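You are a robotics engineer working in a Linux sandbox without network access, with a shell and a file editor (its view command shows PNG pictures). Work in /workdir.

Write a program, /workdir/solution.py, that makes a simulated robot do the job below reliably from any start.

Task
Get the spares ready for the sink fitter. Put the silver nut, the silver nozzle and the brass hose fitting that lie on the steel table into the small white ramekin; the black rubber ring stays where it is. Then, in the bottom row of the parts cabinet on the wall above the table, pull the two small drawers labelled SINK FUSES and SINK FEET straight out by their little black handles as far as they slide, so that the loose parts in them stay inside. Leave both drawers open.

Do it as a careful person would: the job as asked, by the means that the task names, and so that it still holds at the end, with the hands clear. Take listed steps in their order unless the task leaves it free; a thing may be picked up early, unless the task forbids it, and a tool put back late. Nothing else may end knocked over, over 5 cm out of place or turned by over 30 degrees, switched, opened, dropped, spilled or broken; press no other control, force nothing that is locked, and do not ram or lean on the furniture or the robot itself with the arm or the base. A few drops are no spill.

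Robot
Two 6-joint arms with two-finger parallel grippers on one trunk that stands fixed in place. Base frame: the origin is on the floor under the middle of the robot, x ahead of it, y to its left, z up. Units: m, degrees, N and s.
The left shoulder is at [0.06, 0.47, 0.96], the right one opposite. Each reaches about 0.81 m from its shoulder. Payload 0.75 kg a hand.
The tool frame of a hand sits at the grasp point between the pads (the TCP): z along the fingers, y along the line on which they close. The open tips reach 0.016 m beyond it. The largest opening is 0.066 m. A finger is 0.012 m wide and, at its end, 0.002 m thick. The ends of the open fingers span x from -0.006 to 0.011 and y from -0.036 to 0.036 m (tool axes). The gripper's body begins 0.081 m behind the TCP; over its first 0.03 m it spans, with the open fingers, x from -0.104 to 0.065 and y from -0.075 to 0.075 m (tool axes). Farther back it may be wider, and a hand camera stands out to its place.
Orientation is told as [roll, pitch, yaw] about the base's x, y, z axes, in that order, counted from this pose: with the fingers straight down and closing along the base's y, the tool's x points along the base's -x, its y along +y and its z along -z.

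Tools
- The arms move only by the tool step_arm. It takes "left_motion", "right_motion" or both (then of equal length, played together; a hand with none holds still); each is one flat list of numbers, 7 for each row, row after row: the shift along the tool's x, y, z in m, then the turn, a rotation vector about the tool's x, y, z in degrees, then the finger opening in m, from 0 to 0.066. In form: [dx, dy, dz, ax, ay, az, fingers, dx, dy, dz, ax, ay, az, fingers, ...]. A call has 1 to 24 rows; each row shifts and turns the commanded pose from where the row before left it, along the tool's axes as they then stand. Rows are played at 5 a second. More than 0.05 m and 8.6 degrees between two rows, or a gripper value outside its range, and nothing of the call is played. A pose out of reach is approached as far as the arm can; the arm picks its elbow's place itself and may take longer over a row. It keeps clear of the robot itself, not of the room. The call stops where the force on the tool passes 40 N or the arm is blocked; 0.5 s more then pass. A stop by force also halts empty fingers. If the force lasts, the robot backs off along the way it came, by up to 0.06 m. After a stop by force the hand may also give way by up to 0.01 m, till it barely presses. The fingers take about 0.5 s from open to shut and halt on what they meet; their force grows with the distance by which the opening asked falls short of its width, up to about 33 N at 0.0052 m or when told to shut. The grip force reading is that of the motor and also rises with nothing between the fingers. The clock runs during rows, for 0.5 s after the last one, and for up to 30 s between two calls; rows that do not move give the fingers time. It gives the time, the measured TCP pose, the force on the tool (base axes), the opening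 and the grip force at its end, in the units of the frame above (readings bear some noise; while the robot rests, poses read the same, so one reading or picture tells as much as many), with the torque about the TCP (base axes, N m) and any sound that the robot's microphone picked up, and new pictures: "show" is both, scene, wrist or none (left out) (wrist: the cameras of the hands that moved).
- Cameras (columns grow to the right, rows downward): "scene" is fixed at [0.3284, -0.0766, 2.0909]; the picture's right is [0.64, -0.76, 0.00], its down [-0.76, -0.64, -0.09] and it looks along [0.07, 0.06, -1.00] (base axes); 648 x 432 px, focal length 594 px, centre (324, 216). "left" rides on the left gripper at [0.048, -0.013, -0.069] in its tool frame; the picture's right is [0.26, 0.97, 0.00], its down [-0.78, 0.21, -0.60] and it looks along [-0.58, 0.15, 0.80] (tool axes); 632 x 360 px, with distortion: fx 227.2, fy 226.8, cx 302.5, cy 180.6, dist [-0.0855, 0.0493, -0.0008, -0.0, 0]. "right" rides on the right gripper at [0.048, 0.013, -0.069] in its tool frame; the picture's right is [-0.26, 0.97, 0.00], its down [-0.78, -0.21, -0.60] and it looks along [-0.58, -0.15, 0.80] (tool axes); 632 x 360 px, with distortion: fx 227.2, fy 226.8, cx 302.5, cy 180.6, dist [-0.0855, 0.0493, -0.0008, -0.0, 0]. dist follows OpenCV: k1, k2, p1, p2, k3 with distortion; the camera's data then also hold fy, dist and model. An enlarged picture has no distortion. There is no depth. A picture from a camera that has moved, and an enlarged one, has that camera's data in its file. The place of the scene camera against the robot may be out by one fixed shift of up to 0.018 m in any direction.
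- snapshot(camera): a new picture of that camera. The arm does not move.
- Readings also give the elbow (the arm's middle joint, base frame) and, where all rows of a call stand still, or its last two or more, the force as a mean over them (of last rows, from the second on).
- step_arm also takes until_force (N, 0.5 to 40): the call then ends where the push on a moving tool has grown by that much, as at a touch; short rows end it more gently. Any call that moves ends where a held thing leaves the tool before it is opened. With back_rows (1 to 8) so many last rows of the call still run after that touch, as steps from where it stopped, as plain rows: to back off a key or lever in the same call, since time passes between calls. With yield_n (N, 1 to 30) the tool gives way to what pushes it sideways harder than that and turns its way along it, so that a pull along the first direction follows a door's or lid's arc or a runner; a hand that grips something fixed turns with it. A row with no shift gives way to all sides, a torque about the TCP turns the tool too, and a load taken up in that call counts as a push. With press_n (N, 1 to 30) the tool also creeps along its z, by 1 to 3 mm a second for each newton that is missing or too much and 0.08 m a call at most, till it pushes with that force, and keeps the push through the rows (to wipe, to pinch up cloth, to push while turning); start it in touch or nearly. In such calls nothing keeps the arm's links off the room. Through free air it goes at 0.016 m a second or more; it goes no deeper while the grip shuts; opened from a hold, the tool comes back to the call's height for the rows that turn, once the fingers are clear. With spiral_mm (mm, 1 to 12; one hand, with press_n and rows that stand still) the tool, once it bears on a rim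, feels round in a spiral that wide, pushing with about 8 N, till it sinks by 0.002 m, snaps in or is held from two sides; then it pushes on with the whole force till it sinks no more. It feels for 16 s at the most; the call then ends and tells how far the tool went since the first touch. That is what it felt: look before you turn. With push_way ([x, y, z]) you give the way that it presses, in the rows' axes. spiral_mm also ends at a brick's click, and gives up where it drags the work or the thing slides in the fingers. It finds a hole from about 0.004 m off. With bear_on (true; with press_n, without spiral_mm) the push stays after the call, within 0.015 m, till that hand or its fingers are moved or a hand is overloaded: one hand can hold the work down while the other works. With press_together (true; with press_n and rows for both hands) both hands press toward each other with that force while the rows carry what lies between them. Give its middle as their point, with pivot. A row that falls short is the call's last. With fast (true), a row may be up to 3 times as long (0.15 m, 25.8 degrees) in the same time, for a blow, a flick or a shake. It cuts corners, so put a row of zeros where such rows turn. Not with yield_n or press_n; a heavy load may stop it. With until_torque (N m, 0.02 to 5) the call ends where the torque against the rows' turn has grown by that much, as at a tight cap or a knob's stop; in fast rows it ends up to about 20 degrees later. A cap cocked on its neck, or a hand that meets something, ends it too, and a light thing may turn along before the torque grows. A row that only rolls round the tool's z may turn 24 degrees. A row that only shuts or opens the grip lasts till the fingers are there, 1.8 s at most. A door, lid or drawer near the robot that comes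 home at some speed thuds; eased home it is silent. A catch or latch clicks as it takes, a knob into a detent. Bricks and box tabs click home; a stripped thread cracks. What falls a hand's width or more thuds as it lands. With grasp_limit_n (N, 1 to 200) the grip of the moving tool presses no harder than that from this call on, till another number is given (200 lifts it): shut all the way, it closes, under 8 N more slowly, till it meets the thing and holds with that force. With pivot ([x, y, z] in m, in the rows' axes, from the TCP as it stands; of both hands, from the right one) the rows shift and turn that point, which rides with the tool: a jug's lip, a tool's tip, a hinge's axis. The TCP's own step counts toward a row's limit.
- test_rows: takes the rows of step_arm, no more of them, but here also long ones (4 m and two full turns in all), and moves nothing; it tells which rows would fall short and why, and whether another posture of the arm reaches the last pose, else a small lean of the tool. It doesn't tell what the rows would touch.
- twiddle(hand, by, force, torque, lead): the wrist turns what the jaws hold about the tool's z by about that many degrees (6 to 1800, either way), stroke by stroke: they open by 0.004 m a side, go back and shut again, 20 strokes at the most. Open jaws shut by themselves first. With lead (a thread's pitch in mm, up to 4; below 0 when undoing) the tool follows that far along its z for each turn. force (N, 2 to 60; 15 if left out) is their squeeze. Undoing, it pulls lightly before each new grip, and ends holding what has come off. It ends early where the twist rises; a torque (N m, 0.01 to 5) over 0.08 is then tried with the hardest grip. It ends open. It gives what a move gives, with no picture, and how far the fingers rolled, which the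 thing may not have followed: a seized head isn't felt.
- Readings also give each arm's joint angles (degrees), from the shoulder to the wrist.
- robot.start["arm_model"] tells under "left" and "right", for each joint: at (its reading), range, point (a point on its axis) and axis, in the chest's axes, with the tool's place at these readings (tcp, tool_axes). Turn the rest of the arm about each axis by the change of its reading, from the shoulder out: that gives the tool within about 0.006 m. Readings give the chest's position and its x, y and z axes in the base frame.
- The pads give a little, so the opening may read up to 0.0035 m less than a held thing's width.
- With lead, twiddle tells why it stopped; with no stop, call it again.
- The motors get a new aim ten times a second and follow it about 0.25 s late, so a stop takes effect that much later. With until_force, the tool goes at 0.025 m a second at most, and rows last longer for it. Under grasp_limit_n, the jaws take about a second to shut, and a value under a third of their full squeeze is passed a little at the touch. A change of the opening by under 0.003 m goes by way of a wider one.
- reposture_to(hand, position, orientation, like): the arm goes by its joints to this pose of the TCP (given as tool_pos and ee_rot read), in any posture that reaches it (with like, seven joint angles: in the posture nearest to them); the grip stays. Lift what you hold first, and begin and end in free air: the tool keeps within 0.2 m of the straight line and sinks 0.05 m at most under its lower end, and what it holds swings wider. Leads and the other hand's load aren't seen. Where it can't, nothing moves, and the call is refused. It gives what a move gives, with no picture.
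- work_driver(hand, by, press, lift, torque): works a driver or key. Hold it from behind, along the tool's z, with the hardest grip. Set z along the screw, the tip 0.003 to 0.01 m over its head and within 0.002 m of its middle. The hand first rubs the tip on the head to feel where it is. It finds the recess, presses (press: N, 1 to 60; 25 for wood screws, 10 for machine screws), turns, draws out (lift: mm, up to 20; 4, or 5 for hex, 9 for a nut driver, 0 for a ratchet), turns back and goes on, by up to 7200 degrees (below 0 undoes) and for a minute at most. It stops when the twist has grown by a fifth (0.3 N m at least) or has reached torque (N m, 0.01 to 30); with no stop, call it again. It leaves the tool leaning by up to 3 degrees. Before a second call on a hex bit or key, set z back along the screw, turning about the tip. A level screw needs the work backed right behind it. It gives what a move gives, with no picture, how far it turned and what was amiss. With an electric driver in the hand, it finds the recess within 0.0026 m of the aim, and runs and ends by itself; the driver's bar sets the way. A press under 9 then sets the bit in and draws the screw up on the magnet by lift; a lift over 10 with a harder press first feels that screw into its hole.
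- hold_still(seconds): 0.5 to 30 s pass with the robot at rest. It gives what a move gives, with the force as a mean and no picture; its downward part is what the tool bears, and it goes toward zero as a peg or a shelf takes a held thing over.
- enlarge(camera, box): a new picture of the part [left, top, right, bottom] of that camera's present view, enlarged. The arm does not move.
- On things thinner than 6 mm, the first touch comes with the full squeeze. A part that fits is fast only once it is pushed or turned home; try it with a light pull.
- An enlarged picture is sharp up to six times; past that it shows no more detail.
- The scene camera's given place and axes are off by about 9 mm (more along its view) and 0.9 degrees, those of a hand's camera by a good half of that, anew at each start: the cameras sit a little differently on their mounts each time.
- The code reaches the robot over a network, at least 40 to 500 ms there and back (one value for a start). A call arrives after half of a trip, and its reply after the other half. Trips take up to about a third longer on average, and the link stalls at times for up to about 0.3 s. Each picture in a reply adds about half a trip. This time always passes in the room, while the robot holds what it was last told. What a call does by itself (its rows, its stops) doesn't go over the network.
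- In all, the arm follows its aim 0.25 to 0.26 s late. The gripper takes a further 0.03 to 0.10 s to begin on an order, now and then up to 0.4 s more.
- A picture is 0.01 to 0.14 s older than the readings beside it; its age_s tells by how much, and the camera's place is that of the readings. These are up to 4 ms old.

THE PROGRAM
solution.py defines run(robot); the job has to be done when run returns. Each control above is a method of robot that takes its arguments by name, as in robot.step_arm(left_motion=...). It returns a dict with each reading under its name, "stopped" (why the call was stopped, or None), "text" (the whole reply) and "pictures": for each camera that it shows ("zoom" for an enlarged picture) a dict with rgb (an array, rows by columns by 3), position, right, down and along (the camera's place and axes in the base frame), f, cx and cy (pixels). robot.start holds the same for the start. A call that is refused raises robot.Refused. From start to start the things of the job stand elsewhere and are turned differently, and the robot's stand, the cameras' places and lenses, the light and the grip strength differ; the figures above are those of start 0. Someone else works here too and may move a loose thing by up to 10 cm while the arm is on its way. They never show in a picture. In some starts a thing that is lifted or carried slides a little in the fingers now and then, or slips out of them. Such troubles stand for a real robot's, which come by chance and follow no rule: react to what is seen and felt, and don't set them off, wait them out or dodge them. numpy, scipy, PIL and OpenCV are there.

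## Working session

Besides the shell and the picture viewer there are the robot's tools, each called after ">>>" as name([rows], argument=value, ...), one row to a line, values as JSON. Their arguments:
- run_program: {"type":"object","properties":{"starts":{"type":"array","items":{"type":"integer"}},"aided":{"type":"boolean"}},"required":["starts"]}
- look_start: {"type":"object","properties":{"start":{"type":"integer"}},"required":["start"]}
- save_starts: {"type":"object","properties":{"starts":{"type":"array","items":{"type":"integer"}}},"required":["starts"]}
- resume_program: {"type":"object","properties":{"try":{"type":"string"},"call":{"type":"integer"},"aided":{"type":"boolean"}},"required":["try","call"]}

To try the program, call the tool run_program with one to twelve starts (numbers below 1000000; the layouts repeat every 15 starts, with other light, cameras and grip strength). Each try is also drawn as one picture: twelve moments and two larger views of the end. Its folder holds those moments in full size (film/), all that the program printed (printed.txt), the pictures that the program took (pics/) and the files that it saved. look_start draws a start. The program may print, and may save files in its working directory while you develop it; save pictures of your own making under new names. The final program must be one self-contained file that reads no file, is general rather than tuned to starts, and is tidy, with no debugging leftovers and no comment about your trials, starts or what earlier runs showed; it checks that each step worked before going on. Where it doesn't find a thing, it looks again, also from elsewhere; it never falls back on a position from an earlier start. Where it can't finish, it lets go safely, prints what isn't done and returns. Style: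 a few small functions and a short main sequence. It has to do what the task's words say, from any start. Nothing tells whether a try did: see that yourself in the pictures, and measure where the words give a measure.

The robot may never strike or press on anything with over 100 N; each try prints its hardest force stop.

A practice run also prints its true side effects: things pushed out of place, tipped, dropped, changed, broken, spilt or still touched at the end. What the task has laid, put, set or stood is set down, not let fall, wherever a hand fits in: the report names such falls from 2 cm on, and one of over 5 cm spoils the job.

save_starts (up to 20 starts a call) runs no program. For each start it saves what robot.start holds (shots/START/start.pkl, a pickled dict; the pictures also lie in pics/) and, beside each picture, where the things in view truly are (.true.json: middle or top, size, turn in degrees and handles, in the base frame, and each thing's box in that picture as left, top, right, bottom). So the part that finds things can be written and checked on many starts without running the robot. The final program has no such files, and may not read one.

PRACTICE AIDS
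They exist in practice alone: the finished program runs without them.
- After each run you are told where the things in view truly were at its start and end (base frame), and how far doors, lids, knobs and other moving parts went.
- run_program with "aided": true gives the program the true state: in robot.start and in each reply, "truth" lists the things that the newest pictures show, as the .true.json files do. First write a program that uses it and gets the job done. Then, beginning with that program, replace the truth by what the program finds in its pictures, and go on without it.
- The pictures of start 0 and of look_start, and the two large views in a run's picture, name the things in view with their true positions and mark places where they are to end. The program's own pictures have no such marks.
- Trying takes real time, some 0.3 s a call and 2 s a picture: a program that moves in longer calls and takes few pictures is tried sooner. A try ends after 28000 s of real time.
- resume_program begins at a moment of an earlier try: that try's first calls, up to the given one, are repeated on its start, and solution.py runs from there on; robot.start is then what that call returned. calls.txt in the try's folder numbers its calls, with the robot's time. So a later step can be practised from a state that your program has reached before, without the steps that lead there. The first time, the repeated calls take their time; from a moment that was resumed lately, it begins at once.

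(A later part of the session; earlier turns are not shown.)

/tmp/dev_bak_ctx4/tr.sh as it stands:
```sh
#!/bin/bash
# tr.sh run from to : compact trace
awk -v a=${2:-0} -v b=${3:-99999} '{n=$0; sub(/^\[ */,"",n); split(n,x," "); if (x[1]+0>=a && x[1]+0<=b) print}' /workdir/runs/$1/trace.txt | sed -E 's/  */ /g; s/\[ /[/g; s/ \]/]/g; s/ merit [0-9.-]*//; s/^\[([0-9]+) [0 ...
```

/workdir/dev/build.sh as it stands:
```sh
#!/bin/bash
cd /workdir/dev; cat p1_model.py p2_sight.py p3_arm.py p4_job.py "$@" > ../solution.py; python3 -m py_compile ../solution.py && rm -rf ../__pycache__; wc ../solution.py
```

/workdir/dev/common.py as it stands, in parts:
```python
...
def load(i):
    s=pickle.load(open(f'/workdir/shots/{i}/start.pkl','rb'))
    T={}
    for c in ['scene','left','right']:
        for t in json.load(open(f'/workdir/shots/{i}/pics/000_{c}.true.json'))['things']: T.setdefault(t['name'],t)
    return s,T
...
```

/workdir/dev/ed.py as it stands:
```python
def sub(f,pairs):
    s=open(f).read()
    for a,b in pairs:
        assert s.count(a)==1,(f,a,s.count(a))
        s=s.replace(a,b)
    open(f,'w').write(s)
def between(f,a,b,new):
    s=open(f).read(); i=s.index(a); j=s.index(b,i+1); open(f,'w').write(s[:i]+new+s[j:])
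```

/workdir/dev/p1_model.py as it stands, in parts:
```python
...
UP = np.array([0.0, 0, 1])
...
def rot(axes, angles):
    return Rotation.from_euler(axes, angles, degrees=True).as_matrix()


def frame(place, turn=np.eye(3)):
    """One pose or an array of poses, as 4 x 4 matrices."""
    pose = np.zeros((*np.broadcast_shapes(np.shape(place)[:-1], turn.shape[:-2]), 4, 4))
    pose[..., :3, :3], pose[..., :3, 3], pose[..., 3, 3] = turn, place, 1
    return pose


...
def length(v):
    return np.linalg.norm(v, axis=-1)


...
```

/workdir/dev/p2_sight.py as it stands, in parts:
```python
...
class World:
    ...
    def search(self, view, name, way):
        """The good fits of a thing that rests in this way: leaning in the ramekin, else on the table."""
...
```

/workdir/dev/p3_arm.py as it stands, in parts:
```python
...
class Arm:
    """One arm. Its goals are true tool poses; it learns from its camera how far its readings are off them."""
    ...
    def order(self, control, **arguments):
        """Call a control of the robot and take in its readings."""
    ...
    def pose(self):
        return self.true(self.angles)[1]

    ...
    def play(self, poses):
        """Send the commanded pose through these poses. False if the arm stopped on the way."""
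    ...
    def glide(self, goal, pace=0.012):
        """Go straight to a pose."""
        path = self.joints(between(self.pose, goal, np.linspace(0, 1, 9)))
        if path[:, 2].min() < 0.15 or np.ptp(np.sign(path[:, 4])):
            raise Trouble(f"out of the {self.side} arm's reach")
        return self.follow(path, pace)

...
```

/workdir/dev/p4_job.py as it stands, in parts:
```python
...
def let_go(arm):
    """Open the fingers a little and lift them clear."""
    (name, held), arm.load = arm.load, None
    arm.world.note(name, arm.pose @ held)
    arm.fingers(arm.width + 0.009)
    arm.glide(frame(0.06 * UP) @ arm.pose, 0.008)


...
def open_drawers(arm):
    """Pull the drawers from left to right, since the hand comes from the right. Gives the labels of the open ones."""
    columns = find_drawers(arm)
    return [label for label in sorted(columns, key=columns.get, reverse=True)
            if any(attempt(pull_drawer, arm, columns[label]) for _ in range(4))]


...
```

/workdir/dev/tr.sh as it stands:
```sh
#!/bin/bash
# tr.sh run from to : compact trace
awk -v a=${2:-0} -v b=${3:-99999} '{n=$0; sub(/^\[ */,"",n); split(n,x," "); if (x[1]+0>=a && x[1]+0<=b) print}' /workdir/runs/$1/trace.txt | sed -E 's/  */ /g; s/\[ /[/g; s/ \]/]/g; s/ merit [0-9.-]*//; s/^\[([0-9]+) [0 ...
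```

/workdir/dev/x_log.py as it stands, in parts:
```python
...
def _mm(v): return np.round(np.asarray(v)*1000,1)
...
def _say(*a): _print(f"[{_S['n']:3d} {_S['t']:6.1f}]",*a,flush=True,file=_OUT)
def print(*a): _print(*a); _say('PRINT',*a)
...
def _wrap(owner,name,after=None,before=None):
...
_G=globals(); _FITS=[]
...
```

```bash
cd /workdir/dev; mkdir -p old/v14; cp p*.py x_log.py old/v14/; for d in ../runs/017_*; do r=$(basename $d); echo "#### $r"; ./tr.sh $r | grep -E "SOUND|STOP|PRINT|survey|draw_out|drawer#|detour|put_on_table|scout|NONE|cpu|release plan|lower" | cut -c1-170 | awk '/release plan/{last=$0; next} /lower/{sub(/ at .*/,"",last); print last, "|", $3,$4,$5,$6,$(NF-1),$NF; next} {print}'; done
```

```text
#### 017_start241
11 survey#0 cpu 7s rame 0.68; ring 0.41; nut 0.63; hose 0.62; nozz 0.62
27 detour via [1 -2 3 -4 -3 2] least gap 19
30 release plan fall 1 slot [17 -8.8] held [15 0.4 24.7] | miss [-0.3 1.3 -0.4] bend 46
47 survey#11 cpu 7s rame 0.62; ring 0.41; nut 0.44 IN t20; hose 0.62; nozz 0.62
66 detour via [1 -2 3 -7 -9 6] least gap 21
69 release plan fall 12 slot [-11.1 -11.6] held [20 -0.4 27.5] | miss [-0.6 0.1 -1.3] bend 43
86 survey#23 cpu 9s rame 0.60; ring 0.43; nut 0.48 IN t16; hose 0.62; nozz 0.47 IN
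111 detour via [0 -2 3 -5 -5 1] least gap 19
114 release plan fall 1 slot [-2.3 22.7] held [28.3 -0.2 32.8] | miss [-0.2 -0.7 2.9] bend 42
130 survey#36 cpu 12s rame 0.61; ring 0.42; nut 0.41 IN t19; hose 0.48 IN; nozz 0.52 IN
165 draw_out True felt 0.1275 lead [-7.1 -4.1 20.2] F [8.2, 14.3, 3.9] w 0.0078 bend 50
169 drawer#46 col 1 felt 0.12756916084844494 seen 0.1309 score 0.51
170 detour via [3 2 5 -15 -0 -6] least gap 4
188 draw_out True felt 0.1268 lead [-5.3 -4.9 15.7] F [5.1, 9.0, -0.4] w 0.0076 bend 82
192 drawer#51 col 0 felt 0.12685555430834983 seen 0.1326 score 0.51
196 PRINT All done.
196 cpu 86 MB 493
#### 017_start242
10 survey#0 cpu 6s rame 0.67; ring 0.53; nut 0.55; hose 0.58; nozz 0.55
29 release plan fall 10 slot [18.2 8.5] held [17.4 -0.9 20.7] | miss [-1.5 -1.9 -5.8] bend 43
37 detour via [-4 7 12 -13 -18 14] least gap 18
45 survey#11 cpu 6s rame 0.70; ring 0.52; nut 0.45 IN; hose 0.58; nozz 0.55
66 detour via [4 -4 7 -9 2 10] least gap 11
69 release plan fall 17 slot [-8.2 -20] held [21.1 -0 25.4] | miss [0.4 -0.8 -1.7] bend 44
77 detour via [-13 18 1 -27 -39 20] least gap 5
85 survey#22 cpu 8s rame 0.69; ring 0.52; nut 0.45 IN; hose 0.58; nozz 0.43 IN
97 detour via [3 1 -0 -5 -1 2] least gap 20
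100 detour via [4 -2 7 -17 -10 15] least gap 12
103 release plan fall 2 slot [-12 8.1] held [28.8 -0.1 33] | miss [-1.1 1.3 -0.1] bend 41
111 detour via [-7 9 9 -11 -26 12] least gap 15
112 STOP stopped in row 4 (right hand): the force on the tool passed its limit at 40 N (the readings are from after the stop); the commanded pose is now the measured one 
112 detour via [-0 2 14 -4 -9 13] least gap 23
120 survey#32 cpu 46s rame 0.70; ring 0.53; nut 0.36 IN; nozz 0.43 IN | MISSING ['hose fitting']
153 draw_out True felt 0.1275 lead [-7 -3.7 19.3] F [3.6, 0.6, -0.9] w 0.0075 bend 53
157 drawer#42 col 1 felt 0.12746958478681392 seen 0.1299 score 0.56
158 detour via [2 1 1 -7 6 4] least gap 0
179 draw_out True felt 0.1274 lead [-5.4 -2.6 12.1] F [6.7, 12.1, 4.4] w 0.0074 bend 82
183 drawer#47 col 0 felt 0.1275525478809026 seen 0.1297 score 0.60
187 PRINT All done.
187 cpu 127 MB 371
#### 017_start243
12 survey#0 cpu 7s rame 0.75; ring 0.74; nut 0.58; hose 0.58; nozz 0.64
30 detour via [2 -1 1 -1 -1 2] least gap 19
33 release plan fall 1 slot [17.4 -8.8] held [15.7 0.3 25.2] | miss [-1.3 -0 0.5] bend 55
51 survey#11 cpu 7s rame 0.75; ring 0.74; nut 0.52 IN; hose 0.59; nozz 0.64
66 detour via [3 -0 -2 -16 3 -2] least gap 19
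69 release plan fall 1 slot [-8.5 21] held [16.5 0.4 30.9] | miss [-0.1 1.3 -0.9] bend 41
86 survey#21 cpu 9s rame 0.78; ring 0.75; nut 0.54 IN; hose 0.59; nozz 0.67 IN
116 detour via [1 -3 1 -3 -2 4] least gap 18
120 release plan fall 1 slot [-20.9 -3.4] held [23.2 0.1 36.2] | miss [-0.4 0.8 6.7] bend 59
137 survey#34 cpu 11s rame 0.79; ring 0.74; nut 0.55 IN; hose 0.46 IN; nozz 0.58 IN
173 draw_out True felt 0.1283 lead [-8.9 -1.9 19.5] F [4.1, 2.4, -0.4] w 0.0076 bend 53
177 drawer#45 col 1 felt 0.12832576914016336 seen 0.1300 score 0.41
178 detour via [5 3 -5 -7 -4 2] least gap 5
196 draw_out True felt 0.1285 lead [-5.7 -3.1 14.5] F [2.3, 4.2, -0.3] w 0.0075 bend 84
200 drawer#50 col 0 felt 0.12847703414091333 seen 0.1300 score 0.42
204 PRINT All done.
204 cpu 87 MB 395
#### 017_start244
1 detour via [-3 2 10 10 3 2] least gap 3
14 survey#0 cpu 7s rame 0.74; ring 0.70; nut 0.61; hose 0.63; nozz 0.56
35 detour via [1 -2 3 -4 -3 2] least gap 19
39 release plan fall 1 slot [16.4 -8.4] held [17.1 0.4 23.5] | miss [0.1 0.8 -1.5] bend 48
58 survey#13 cpu 9s rame 0.75; ring 0.69; nut 0.55 IN; hose 0.63; nozz 0.56
61 detour via [0 -2 -0 -4 -0 14] least gap 33
74 detour via [0 -2 3 -5 -5 1] least gap 21
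77 release plan fall 4 slot [-14.2 13.9] held [21.6 0.5 26.5] | miss [0.3 1.4 -2] bend 46
96 survey#23 cpu 10s rame 0.71; ring 0.70; nut 0.55 IN; hose 0.63; nozz 0.68 IN
97 detour via [-11 13 1 3 -6 12] least gap 19
113 detour via [3 -5 12 -19 -17 8] least gap 18
116 release plan fall 6 slot [-17.6 -13.4] held [30.4 -0 28.5] | miss [0.2 -0.5 -1.5] bend 44
135 survey#34 cpu 14s rame 0.76; ring 0.70; nut 0.50 IN; hose 0.62 IN t169; nozz 0.72 IN
167 draw_out True felt 0.1285 lead [-6.1 -3.6 18.4] F [6.0, 7.2, 1.9] w 0.0075 bend 58
171 drawer#44 col 1 felt 0.12867435903681157 seen 0.1325 score 0.43
172 detour via [4 2 -1 -9 -1 5] least gap 1
191 draw_out True felt 0.1281 lead [-5.2 -2 11.6] F [6.5, 7.3, 1.8] w 0.0074 bend 87
195 drawer#49 col 0 felt 0.12835797243094638 seen 0.1300 score 0.43
199 PRINT All done.
199 cpu 95 MB 515
#### 017_start246
10 survey#0 cpu 6s rame 0.72; ring 0.70; nut 0.56; hose 0.46; nozz 0.61
25 detour via [1 -3 10 -28 -24 30] least gap 42
28 detour via [1 -2 3 -4 -3 2] least gap 20
31 release plan fall 18 slot [13.2 -13] held [17.4 -0.5 18.4] | miss [-0.4 -0.7 -2.3] bend 35
47 survey#12 cpu 8s rame 0.66; ring 0.70; nut 0.45 IN; hose 0.46; nozz 0.61
63 detour via [0 -2 3 -5 -5 1] least gap 22
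67 release plan fall 17 slot [0.6 15.2] held [22.1 0.1 24.1] | miss [-0.5 0.1 -2.2] bend 44
83 survey#23 cpu 9s rame 0.65; ring 0.71; nut 0.46 IN; hose 0.46; nozz 0.41 IN
101 detour via [2 -3 4 -6 -4 7] least gap 18
104 release plan fall 7 slot [-19.9 -4.2] held [29.5 0.4 31.7] | miss [-0.5 0 5.3] bend 39
119 survey#34 cpu 62s rame 0.65; ring 0.71; nut 0.39 IN t24; nozz 0.39 IN | MISSING ['hose fitting']
152 draw_out True felt 0.1285 lead [-7.2 -2.3 21.3] F [9.2, 13.8, 3.7] w 0.0074 bend 68
156 drawer#45 col 1 felt 0.12869490502513609 seen 0.1295 score 0.46
157 detour via [8 5 -5 -2 -12 11] least gap 6
175 draw_out True felt 0.1287 lead [-3.7 -3.1 14.7] F [4.7, 1.9, 0.3] w 0.0073 bend 95
179 drawer#50 col 0 felt 0.1288370393690833 seen 0.1300 score 0.46
182 PRINT All done.
182 cpu 136 MB 369
#### 017_start247
12 survey#0 cpu 7s rame 0.72; ring 0.75; nut 0.60; hose 0.65; nozz 0.53
27 detour via [1 -2 3 -4 -3 2] least gap 20
30 release plan fall 4 slot [17.4 -8.7] held [19.8 0.5 20] | miss [-1 0.4 -1.6] bend 40
48 survey#11 cpu 7s rame 0.70; ring 0.74; nut 0.54 IN t19; hose 0.65; nozz 0.53
66 detour via [0 -2 3 -5 -5 1] least gap 21
69 release plan fall 13 slot [-13 16.6] held [20.4 0.5 25.6] | miss [0.5 1.8 -1] bend 44
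86 survey#22 cpu 9s rame 0.70; ring 0.75; nut 0.51 IN; hose 0.65; nozz 0.51 IN
87 detour via [-2 7 2 -13 -1 1] least gap 5
110 == put_on_table right []
69 release plan fall 13 slot [-13 16.6] held [20.4 0.5 25.6] | miss [0.9 -0.7 5.2] bend 50
129 survey#31 cpu 8s rame 0.70; ring 0.75; nut 0.51 IN; hose 0.52; nozz 0.51 IN
144 detour via [-0 -5 5 -1 -3 1] least gap 20
147 release plan fall 5 slot [-12.3 -11.9] held [29.4 0.3 30.4] | miss [-0.1 -0.8 5.9] bend 44
165 survey#41 cpu 29s rame 0.70; ring 0.75; nut 0.47 IN t17; nozz 0.51 IN | MISSING ['hose fitting']
200 draw_out True felt 0.1279 lead [-8.9 -1.4 20.7] F [-1.6, -9.0, -0.2] w 0.0075 bend 51
204 drawer#51 col 1 felt 0.12803616477435337 seen 0.1300 score 0.52
205 detour via [3 2 5 -15 -0 -6] least gap 5
225 draw_out True felt 0.1276 lead [-4.7 -1 14.4] F [1.7, 1.2, -0.3] w 0.007 bend 82
229 drawer#56 col 0 felt 0.12777431883715984 seen 0.1333 score 0.58
232 PRINT All done.
232 cpu 126 MB 499
#### 017_start249
10 survey#0 cpu 6s rame 0.70; ring 0.71; nut 0.65; hose 0.52; nozz 0.64
28 detour via [1 -2 3 -4 -3 2] least gap 17
31 release plan fall 10 slot [16.3 -8] held [17.4 1 22.9] | miss [0.6 2.8 -6.6] bend 38
47 survey#11 cpu 8s rame 0.64; ring 0.71; nut 0.47 IN t20; hose 0.52; nozz 0.64
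50 detour via [-0 -1 0 1 -1 -1] least gap 23
66 detour via [1 -2 3 -4 -3 2] least gap 18
69 release plan fall 17 slot [-16.8 -15.7] held [22.2 -0 26.7] | miss [0.6 1.2 0.1] bend 40
85 survey#22 cpu 22s rame 0.63; ring 0.71; nut 0.46 IN t19; hose 0.52; nozz 0.35 IN
99 == put_on_table right []
69 release plan fall 17 slot [-16.8 -15.7] held [22.2 -0 26.7] | miss [0.8 0.4 3.7] bend 61
117 survey#29 cpu 23s rame 0.63; ring 0.72; nut 0.46 IN t19; hose 0.59; nozz 0.35 IN
133 detour via [0 -2 3 -5 -5 1] least gap 21
136 release plan fall 1 slot [-10.8 16.8] held [30.5 -0.5 34.6] | miss [0.2 1.3 0.1] bend 48
152 survey#39 cpu 27s rame 0.66; ring 0.72; nut 0.48 IN t20; hose 0.56 IN; nozz 0.35 IN
186 draw_out True felt 0.1273 lead [-6.8 -2.2 18.9] F [9.5, 9.5, 3.2] w 0.007 bend 65
190 drawer#49 col 1 felt 0.12715641554167845 seen 0.1291 score 0.50
191 detour via [-1 -3 7 -21 12 15] least gap -1
213 draw_out True felt 0.1275 lead [-5.3 -1.8 10.5] F [14.0, 9.0, 5.4] w 0.0073 bend 92
217 drawer#54 col 0 felt 0.12754440099048875 seen 0.1323 score 0.49
221 PRINT All done.
221 cpu 143 MB 436
#### 017_start254
10 survey#0 cpu 6s rame 0.76; nut 0.56; hose 0.55; nozz 0.56 | MISSING ['ring']
25 detour via [3 1 -1 -12 -4 6] least gap 20
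28 release plan fall 8 slot [12.5 13] held [18.5 1.5 18.9] | miss [0 -0 -0.8] bend 38
44 survey#11 cpu 9s rame 0.76; nut 0.57 IN; hose 0.55; nozz 0.56 | MISSING ['ring']
57 detour via [4 -15 24 -15 -18 7] least gap 37
63 release plan fall 1 slot [6.2 -18] held [22.2 0.2 23.9] | miss [-0.1 1 -2.2] bend 45
78 survey#22 cpu 10s rame 0.77; nut 0.56 IN; hose 0.55; nozz 0.49 IN | MISSING ['ring']
90 detour via [-4 -5 4 6 5 5] least gap 28
93 detour via [1 -0 1 -1 -5 3] least gap 17
96 release plan fall 1 slot [-19.9 -0.2] held [26.5 -0.2 36.5] | miss [-0.1 -1 1.2] bend 44
112 survey#32 cpu 13s rame 0.78; nut 0.56 IN; hose 0.53 IN; nozz 0.51 IN | MISSING ['ring']
136 STOP stopped in row 9 (right hand): the force on the tool passed its limit at 40 N (the readings are from after the stop); the commanded pose is now the measured one 
138 STOP stopped in row 5 (right hand): the force on the tool passed its limit at 40 N (the readings are from after the stop); the commanded pose is now the measured one 
140 STOP stopped in row 4 (right hand): the force on the tool passed its limit at 40 N (the readings are from after the stop); the commanded pose is now the measured one 
141 draw_out True felt 0.0326 lead [-5.6 -7.7 19.7] F [8.0, 8.2, -4.9] w 0.0074 bend 55
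145 drawer#42 col 1 felt 0.03259060982703327 seen 0.0397 score 0.63
164 draw_out True felt 0.0921 lead [-6.7 3.6 4.1] F [10.1, 9.9, 3.4] w 0.0073 bend 53
168 drawer#47 col 1 felt 0.1248373070652804 seen 0.1300 score 0.36
169 detour via [4 10 -11 -15 -11 2] least gap 5
187 draw_out True felt 0.1278 lead [-3.7 3.4 -0.1] F [11.3, 15.7, 4.9] w 0.0075 bend 83
191 drawer#52 col 0 felt 0.12805872093209503 seen 0.1319 score 0.49
195 PRINT All done.
195 cpu 94 MB 294
```

```bash
cd /workdir/dev; ./tr.sh 017_start254 112 170 | cut -c1-200; echo; ./tr.sh 017_start242 100 120 | cut -c1-220
```

```text
112 survey#32 cpu 13s rame 0.78; nut 0.56 IN; hose 0.53 IN; nozz 0.51 IN | MISSING ['ring']
112 == find_drawers right []
113 fingers 0.0660 moved [-2 -2.9 1.1] lead [0.4 2.9 0.3] F [-0.2, 3.5, 4.1] w 0.0663 bend 107
114 travel right at [207.8 -83.7 1148.7] pitch 30 q [70 -10 102 0 30 -0] miss [2.9 5.4 -14.3] lead [3.2 3.4 6.5] F [-3.6, -10.4, -5.1] w 0.0663 bend 102
116 travel right at [354.9 -85.7 1205.9] pitch -20 q [76 28 80 70 -87 3] miss [-3.4 -4.9 3.5] lead [-0.3 -0.7 6.3] F [-1.7, -14.2, -1.6] w 0.0663 bend 81
117 cabinet#33 col 0 score 0.81 moved(room) [2.8 1.5 -1.1] deg 0.8
119 corner last phantom 0.17 offsets [0.8 -0.3 0.9 -0.8 -2.3 2.4] shift [8.6 -7.3 0.8]
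120 travel right at [390.7 -120.6 1205.9] pitch -20 q [69 24 86 67 -83 6] miss [-0.8 -1 -0] lead [-2 -9.1 17] F [4.6, 16.3, -1.8] w 0.0663 bend 87
121 cabinet#34 col 0 score 0.85 moved(room) [1.3 -1.1 0.8] deg 0.2
122 label#35 SINK FUSES 0.51
122 label# SINK FEET 0.22
123 travel right at [464 -45.3 1205.9] pitch -20 q [64 42 57 67 -75 -1] miss [-0.5 -0.1 -2.7] lead [-0.7 -0.8 9.1] F [-8.9, -17.0, -2.3] w 0.0663 bend 58
124 cabinet#36 col 1 score 0.85 moved(room) [1 0.5 -0.5] deg 0.1
125 label#37 SINK FUSES 0.20
125 label# SINK FEET 0.56
125 == pull_drawer right [1]
126 fingers 0.0320 moved [-0.9 -0.4 0.5] lead [-1.8 -1.7 9.3] F [-5.2, -7.9, 0.1] w 0.0321 bend 57
127 travel right at [464 -45.3 1205.9] pitch -20 q [64 42 57 67 -74 -1] miss [-1 0.3 -0.2] lead [-4.9 -10.4 29.3] F [6.8, 14.1, -1.7] w 0.0321 bend 58
128 cabinet#38 col 1 score 0.86 moved(room) [1.4 -0.8 0.2] deg 0.2
129 settle True calls 1 miss [-2.8 -0.5 -2.3] deg 0.6 lead [-4.7 -9.9 32.5] F [1.5, 5.6, -6.1] w 0.0321 bend 57
130 cabinet#39 col 1 score 0.79 moved(room) [1.5 -1.4 0.7] deg 0.1
131 settle True calls 1 miss [0.4 2.2 0.5] deg 0.5 lead [-1.2 -4.3 9.6] F [-14.0, -16.6, -4.5] w 0.0321 bend 49
132 cabinet#40 col 1 score 0.65 moved(room) [1.4 -0.2 -0.4] deg 0.1
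133 settle True calls 1 miss [-0.8 -1.4 -0.4] deg 0.6 lead [-8.1 -12.4 29.9] F [15.1, 19.4, 2.7] w 0.0321 bend 51
134 fingers 0.0000 moved [-0.1 -0.1 -0.3] lead [-8 -12.3 30.2] F [13.8, 20.0, 1.6] w 0.0071 bend 52
136 STOP stopped in row 9 (right hand): the force on the tool passed its limit at 40 N (the readings are from after the stop); the commanded pose is now the measured one | 
136 pull False moved(room) [-0.1 26.2 0.2] lead [0 0 0] F [1.6, 5.4, 1.7] w 0.0073 bend 54
138 STOP stopped in row 5 (right hand): the force on the tool passed its limit at 40 N (the readings are from after the stop); the commanded pose is now the measured one | 
138 pull False moved(room) [0.2 4 0.2] lead [0 0 0] F [2.5, 4.3, 1.8] w 0.0073 bend 55
140 STOP stopped in row 4 (right hand): the force on the tool passed its limit at 40 N (the readings are from after the stop); the commanded pose is now the measured one | 
140 pull False moved(room) [0.3 2.5 0.1] lead [0 0 0] F [1.1, 0.9, 0.9] w 0.0074 bend 55
141 draw_out True felt 0.0326 lead [-5.6 -7.7 19.7] F [8.0, 8.2, -4.9] w 0.0074 bend 55
142 fingers 0.0320 moved [0 0.2 0.2] lead [-5.6 -7.9 19.5] F [2.2, 2.9, 1.7] w 0.0324 bend 55
144 cabinet#41 col 1 score 0.81 moved(room) [0.2 1.5 -0.9] deg 0.1
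145 drawer#42 col 1 felt 0.03259060982703327 seen 0.0397 score 0.63
145 == pull_drawer right [1]
146 fingers 0.0320 moved [-1.5 -0.8 -0.1] lead [-3 -3.3 10.4] F [9.7, 15.2, 0.9] w 0.0324 bend 66
147 travel right at [440.1 -26.5 1207] pitch -19 q [67 41 58 68 -73 -3] miss [1.6 -1.4 -1.8] lead [-0.3 6.4 -5.8] F [-5.8, -18.0, -2.0] w 0.0324 bend 59
148 cabinet#43 col 1 score 0.73 moved(room) [1.5 -2.6 0.9] deg 0.2
149 settle True calls 1 miss [-1.2 2 1.3] deg 0.7 lead [-2.4 -5 14.9] F [-1.7, 0.1, -7.1] w 0.0324 bend 57
150 cabinet#44 col 1 score 0.75 moved(room) [2.1 0.8 0.1] deg 0.1
152 settle True calls 2 miss [0.9 -1.1 -0.1] deg 0.5 lead [2.7 4 -5.4] F [-12.4, -17.1, -4.2] w 0.0324 bend 53
153 cabinet#45 col 1 score 0.73 moved(room) [1.7 -2.7 -0] deg 0.1
154 settle True calls 1 miss [0.9 -0.5 0.3] deg 0.8 lead [-6.5 -3.5 13.5] F [9.2, 12.3, -2.4] w 0.0324 bend 52
155 fingers 0.0000 moved [-0.8 -0.9 0.6] lead [-5.7 -2.6 12.9] F [6.2, 6.4, 0.0] w 0.007 bend 52
157 pull True moved(room) [0.1 32.8 0.2] lead [-7.2 -1.8 13.4] F [13.6, 16.7, 0.5] w 0.007 bend 53
159 pull True moved(room) [0.3 31.9 0.1] lead [-7.7 -1.8 13.6] F [11.9, 16.1, -1.1] w 0.0074 bend 53
161 pull True moved(room) [0 23.2 0.1] lead [-6.6 2 9.4] F [3.8, -0.8, 0.5] w 0.0073 bend 53
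162 pull True moved(room) [0.1 3.8 0.1] lead [-8.3 3.4 9.3] F [2.5, -9.8, -1.0] w 0.0073 bend 53
163 pull True moved(room) [0.1 0.2 -0.1] lead [-12.6 7.4 9.3] F [8.1, -0.2, -0.4] w 0.0073 bend 53
164 draw_out True felt 0.0921 lead [-6.7 3.6 4.1] F [10.1, 9.9, 3.4] w 0.0073 bend 53
165 fingers 0.0320 moved [0.1 0 -0] lead [-6.8 3.6 4.1] F [0.7, 0.8, 0.8] w 0.0323 bend 53
167 cabinet#46 col 1 score 0.67 moved(room) [0.1 0.9 -0.8] deg 0.2
168 drawer#47 col 1 felt 0.1248373070652804 seen 0.1300 score 0.36
168 == pull_drawer right [0]
169 fingers 0.0320 moved [-1 -0.5 -0.6] lead [-3 -5.9 11.4] F [8.3, 19.0, 1.1] w 0.0323 bend 63
169 detour via [4 10 -11 -15 -11 2] least gap 5
170 travel right at [390.7 -120.6 1205.9] pitch -20 q [69 23 87 67 -83 6] miss [-1.3 -2.3 4.8] lead [0.4 -4.3 2.6] F [5.0, 15.9, -0.4] w 0.0323 bend 87

100 load#28 hose fitting r10 score 0.60 shift [-0.1 -0.3 0.2] tilt 4.9
100 release plan fall 2 slot [-11.8 8.1] held [28.7 -0.2 32.9] at [639.1 -86.9 930.8] pitch 45 q [33 58 40 -1 37 -1]
100 detour via [4 -2 7 -17 -10 15] least gap 12
101 travel right at [642.7 -89.3 977.7] pitch 45 q [32 58 33 -0 45 -1] miss [-1 -0.6 -1] lead [2.7 -0.7 4.4] F [-28.8, -17.2, -6.6] w 0.0112 bend 33
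101 settle True calls 0 miss [-1 -0.6 -1] deg 0.4 lead [2.7 -0.7 4.4] F [-28.8, -17.2, -6.6] w 0.0112 bend 33
102 track#29 ramekin r10 score 0.64 shift [0.2 -0.1 0.4] tilt 0.4
103 load#30 hose fitting r10 score 0.62 shift [0.2 0.1 -0] tilt 0.8
103 release plan fall 2 slot [-12 8.1] held [28.8 -0.1 33] at [639 -87 930.8] pitch 45 q [33 58 40 -1 37 -1]
104 travel right at [642.6 -89.4 977.7] pitch 45 q [32 58 33 -0 45 -1] miss [0 -1.1 -1] lead [1.8 0.2 5.7] F [-28.9, -19.2, -5.6] w 0.0112 bend 33
104 settle True calls 0 miss [0 -1.1 -1] deg 0.3 lead [1.8 0.2 5.7] F [-28.9, -19.2, -5.6] w 0.0112 bend 33
105 track#31 ramekin r10 score 0.58 shift [0 -0.2 0.4] tilt 1.1
108 lower miss [-1.1 1.3 -0.1] lead [0.9 -1.5 16.1] F [13.2, 8.7, 0.9] w 0.0112 bend 41
109 fingers 0.0202 moved [-0.3 -0.2 -0.2] lead [1.2 -1.3 16.3] F [-13.6, -9.1, -3.6] w 0.0203 bend 41
111 back_off right [-0.2 34.3 -33.3]
111 detour via [-7 9 9 -11 -26 12] least gap 15
112 STOP stopped in row 4 (right hand): the force on the tool passed its limit at 40 N (the readings are from after the stop); the commanded pose is now the measured one | 
112 detour via [-0 2 14 -4 -9 13] least gap 23
113 travel right at [139.4 -206.3 1052.9] pitch 74 q [70 -16 107 -0 74 -0] miss [1.3 1.5 9.4] lead [-3.9 -3.2 4] F [5.8, 11.8, 5.4] w 0.0203 bend 107
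120 survey#32 cpu 46s rame 0.70; ring 0.53; nut 0.36 IN; nozz 0.43 IN | MISSING ['hose fitting']
120 == find_drawers right []
```

```bash
cd /workdir/runs/017_start242; ls; ls film; sed -n 108,116p calls.txt | cut -c1-300
```

```text
calls.txt
film
film.png
log.pkl
pics
printed.txt
solution.py
trace.txt
00_0s.png
01_21s.png
02_55s.png
03_73s.png
04_97s.png
05_126s.png
06_149s.png
07_196s.png
08_231s.png
09_281s.png
10_352s.png
11_396s.png
108 212.1 s step_arm
109 214.2 s step_arm
110 217.4 s step_arm
111 219.9 s step_arm
112 223.4 s step_arm
113 230.6 s step_arm
114 230.9 s snapshot
115 231.3 s enlarge
116 231.7 s enlarge
```

```bash
cd /workdir/dev; for d in ../runs/016_* ../runs/017_*; do r=$(basename $d); echo -n "$r: "; ./tr.sh $r | grep -E "load#" | python3 -c "
import sys,re,numpy as np
o=[]
for l in sys.stdin:
    m=re.search(r'load#\d+ (\w+).* score ([\d.]+) shift \[(.*)\] tilt ([\d.]+)',l); o.append(f\"{m[1][:3]} {m[2][1:]} {np.linalg.norm([float(x) for x in m[3].split()]):.1f}\")
print(' | '.join(o))"; done
```

```text
016_start218: nut .49 0.5 | nut .54 0.2 | noz .63 0.7 | noz .58 0.1 | hos .58 0.6 | hos .63 0.2
016_start219: nut .49 1.3 | nut .53 2.5 | noz .54 0.5 | noz .56 0.2 | hos .46 1.0 | hos .47 0.5 | hos .52 0.6 | hos .48 1.4 | hos .47 0.3 | hos .48 0.5
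016_start220: nut .50 0.9 | nut .44 1.5 | noz .66 1.1 | noz .56 1.7 | hos .50 1.5 | hos .55 0.2
016_start221: nut .55 1.1 | nut .51 1.5 | noz .59 1.5 | noz .55 0.5 | hos .54 0.4 | hos .55 0.7
016_start222: nut .42 2.0 | nut .45 1.6 | noz .62 1.4 | noz .48 0.8 | hos .48 0.7 | hos .57 1.5
016_start223: nut .48 1.7 | nut .53 0.4 | noz .46 0.3 | noz .53 0.3 | hos .44 1.9 | hos .49 1.1
016_start225: nut .51 1.3 | nut .58 1.4 | noz .59 0.4 | noz .57 0.7 | hos .46 0.8 | hos .42 2.4
016_start230: nut .52 2.3 | nut .53 0.4 | noz .48 2.8 | noz .56 3.2 | hos .49 1.0 | hos .51 0.5
017_start241: nut .60 0.7 | nut .55 0.4 | noz .63 0.5 | noz .60 0.7 | hos .56 0.3 | hos .60 0.2
017_start242: nut .54 1.6 | nut .53 0.5 | noz .58 0.4 | noz .60 0.3 | hos .60 0.4 | hos .62 0.2
017_start243: nut .60 1.1 | nut .51 0.5 | noz .77 0.5 | noz .62 1.1 | hos .63 1.4 | hos .68 0.4
017_start244: nut .52 0.6 | nut .56 0.6 | noz .59 1.9 | noz .53 0.1 | hos .51 0.5 | hos .51 0.6
017_start246: nut .46 2.0 | nut .56 1.1 | noz .52 0.6 | noz .44 0.9 | hos .50 0.6 | hos .53 0.2
017_start247: nut .56 3.9 | nut .60 0.6 | noz .55 0.8 | noz .57 0.3 | hos .52 1.0 | hos .42 2.1 | hos .47 1.0
017_start249: nut .48 0.8 | nut .47 0.8 | noz .60 0.4 | noz .52 0.3 | hos .45 4.0 | hos .38 1.7 | hos .48 3.4
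017_start254: nut .52 4.8 | nut .51 0.8 | noz .56 0.3 | noz .47 1.3 | hos .57 0.2 | hos .60 0.3
```

```bash
cd /workdir/dev; python3 - <<'EOF'
import pickle,glob,numpy as np
np.set_printoptions(suppress=True,precision=3)
for d in sorted(glob.glob('../runs/017_*')):
    L=pickle.load(open(d+'/log.pkl','rb'))
    S=[e for e in L if e['tag']=='survey']
    print(d[-3:],{k[:4]:v[:2,3].round(3).tolist() for k,v in S[0]['things'].items()}, 'ring last', S[-1]['things'].get('ring',np.eye(4))[:2,3].round(3))
EOF
ls ../runs | wc -l; grep -l "TRUTH MOVED" ../runs/*/trace.txt | wc -l; grep -h "TRUTH MOVED" ../runs/*/trace.txt | grep -v levelling | awk '{$1="";$2="";print}' | cut -c1-100 | head -60
```

```text
241 {'rame': [0.535, 0.075], 'ring': [0.705, 0.086], 'nut': [0.397, -0.012], 'hose': [0.552, -0.111], 'nozz': [0.467, -0.172]} ring last [0.708 0.087]
242 {'rame': [0.655, -0.095], 'ring': [0.729, 0.046], 'nut': [0.368, -0.078], 'hose': [0.488, -0.15], 'nozz': [0.41, 0.012]} ring last [0.73  0.047]
243 {'rame': [0.575, 0.158], 'ring': [0.7, 0.204], 'nut': [0.469, 0.092], 'hose': [0.442, -0.058], 'nozz': [0.501, 0.042]} ring last [0.7   0.204]
244 {'rame': [0.567, 0.042], 'ring': [0.789, 0.204], 'nut': [0.436, -0.079], 'hose': [0.659, -0.064], 'nozz': [0.531, -0.062]} ring last [0.789 0.204]
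246 {'rame': [0.623, 0.028], 'ring': [0.755, 0.147], 'nut': [0.417, -0.105], 'hose': [0.479, -0.034], 'nozz': [0.505, 0.015]} ring last [0.755 0.147]
247 {'rame': [0.667, 0.133], 'ring': [0.738, 0.238], 'nut': [0.532, 0.071], 'hose': [0.639, -0.049], 'nozz': [0.462, -0.033]} ring last [0.738 0.238]
249 {'rame': [0.654, 0.053], 'ring': [0.836, 0.166], 'nut': [0.519, -0.072], 'hose': [0.623, -0.107], 'nozz': [0.588, -0.057]} ring last [0.835 0.165]
254 {'rame': [0.573, 0.011], 'nut': [0.431, -0.161], 'hose': [0.36, -0.1], 'nozz': [0.506, -0.134]} ring last [0. 0.]
54
4
  TRUTH MOVED wash arm nut [ 5. -2. 0.] tilt 0
  TRUTH MOVED ramekin [ 5. -2. 0.] tilt 0
  TRUTH MOVED rinse nozzle [ 5. -1. 0.] tilt 0
  TRUTH MOVED rinse nozzle [3. 3. 0.] tilt 0
  TRUTH MOVED wash arm nut [3. 4. 0.] tilt 0
  TRUTH MOVED rinse nozzle [7. 6. 0.] tilt 0
  TRUTH MOVED wash arm nut [3. 1. 0.] tilt 1
  129.7] TRUTH MOVED ramekin [-3. 1. 0.] tilt 0
  TRUTH MOVED ramekin [-1. 3. 0.] tilt 0
  TRUTH MOVED rinse nozzle [4. 2. 3.] tilt 20
  TRUTH MOVED rinse nozzle [-3. 1. 0.] tilt 23
  TRUTH MOVED rinse nozzle [-5. -3. -3.] tilt 0
  TRUTH MOVED wash arm nut [-4. -1. 0.] tilt 0
  TRUTH MOVED ramekin [-3. 0. 0.] tilt 0
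  TRUTH MOVED rinse nozzle [-4. 0. 0.] tilt 0
```

```bash
cd /workdir/dev; python3 - <<'EOF'
import sys; sys.path.insert(0,'.')
from ed import sub
sub('p4_job.py',[("    arm.glide(frame(0.06 * UP) @ arm.pose, 0.008)","    arm.glide(frame(0.05 * UP) @ arm.pose, 0.008)"),
("for _ in range(4))]","for _ in range(6))]")])
from common import load
import numpy as np
print({i:tuple(np.round(load(i)[1]['ramekin']['centre'][:2],3).tolist()) for i in range(15)})
EOF
cat > x_fault.py <<'EOF'

# ================================================================ injected faults, to exercise the recovery code
import json as _json
_RAM=_json.load(open('/workdir/dev/ramekins.json')); _PLAN=[]
def _take(kind,name=None):
    for f in _PLAN:
        if f[0]==kind and f[1]==name: _PLAN.remove(f); _say('## FAULT',f); return f
def _drop(arm):
    arm.order('step_arm',**{arm.side+'_motion':[0,0,0,0,0,0,arm.width+0.014]*3}); _S['held']=None
    _say('   dropped from',_mm(arm.pose[:3,3]))
_oplay=Arm.play; _stage={'now':None}
def _play(arm,poses):
    if arm.load and _stage['now']=='carry' and len(poses)>6:
        f=_take('carry',arm.load[0])
        if f:
            k=max(1,int(len(poses)*f[2])); _oplay(arm,poses[:k]); _drop(arm); return _oplay(arm,poses[k-1:k+1])
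    return _oplay(arm,poses)
Arm.play=_play
def _shift(w,name,d): w.things[name]=frame([d[0],d[1],0])@w.things[name]
def _after_pick(r,c,arm,name):
    _stage['now']='carry'
    if _take('lift',name): _drop(arm); arm.play([arm.aim]*2)
    f=_take('slide',name)
    if f: arm.load=name,frame(np.array(f[2]),rot('y',f[3]))@arm.load[1]
    f=_take('ramekin',name)
    if f: _shift(arm.world,'ramekin',f[2])
def _before_pick(arm,name):
    _stage['now']=None
    f=_take('moved',name)
    if f: _shift(arm.world,name,f[2])
_wrap(_G,'pick_up',_after_pick,_before_pick)
def _after_face(r,c,arm,name):
    _stage['now']=None
    f=_take('late',name if name!='ramekin' else 'ramekin '+arm.load[0])
    if f: _shift(arm.world,name,f[2])
_wrap(_G,'face',_after_face)
def _before_lower(arm,goal):
    if arm.load and _take('rim',arm.load[0]): _drop(arm)
_wrap(Arm,'lower',None,_before_lower)
_run2=run
def run(robot):
    c=[t['centre'][:2] for t in robot.start['truth'] if t['name']=='ramekin'][0]
    layout=min(_RAM,key=lambda k:length(np.subtract(_RAM[k],c)))
    _PLAN.extend(_json.load(open('/workdir/dev/faults.json')).get(layout,[]))
    if _take('nodrawers'): _G['open_drawers']=lambda arm:[]
    _run2(robot)
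EOF
python3 - <<'EOF'
import sys,json; sys.path.insert(0,'/workdir/dev')
from common import load
json.dump({i:load(i)[1]['ramekin']['centre'][:2] for i in range(15)},open('/workdir/dev/ramekins.json','w'))
N=['nodrawers',None]
F={1:[N,['lift','nut'],['lift','nozzle'],['lift','hose fitting']],
 3:[N,['carry','nut',0.6],['carry','nozzle',0.6],['carry','hose fitting',0.6]],
 4:[N,['rim','nut'],['rim','nozzle'],['rim','hose fitting']],
 10:[N,['moved','nut',[0.03,0.02]],['moved','nozzle',[-0.02,0.07]],['moved','hose fitting',[0.01,-0.012]]],
 12:[N,['ramekin','nut',[0.0,0.03]],['ramekin','nozzle',[0.06,0.07]],['ramekin','hose fitting',[-0.012,0.012]]],
 14:[N,['late','nut',[0.03,0.03]],['late','ramekin nozzle',[0.03,0.04]],['slide','hose fitting',[0.004,0,0.004],15]],
 6:[N,['carry','nut',1.0],['lift','nozzle'],['carry','hose fitting',0.3]],
 8:[N,['lift','nut'],['carry','nozzle',1.0],['carry','hose fitting',1.0]]}
json.dump(F,open('/workdir/dev/faults.json','w'))
EOF
./build.sh x_log.py x_fault.py
```

```text
{0: (0.607, 0.069), 1: (0.524, 0.064), 2: (0.664, -0.107), 3: (0.573, 0.156), 4: (0.562, 0.056), 5: (0.635, 0.023), 6: (0.636, 0.015), 7: (0.669, 0.139), 8: (0.578, -0.052), 9: (0.643, 0.072), 10: (0.554, 0.112), 11: (0.66, -0.045), 12: (0.485, 0.047), 13: (0.67, -0.047), 14: (0.564, 0.015)}
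 1434  8487 74146 ../solution.py
```

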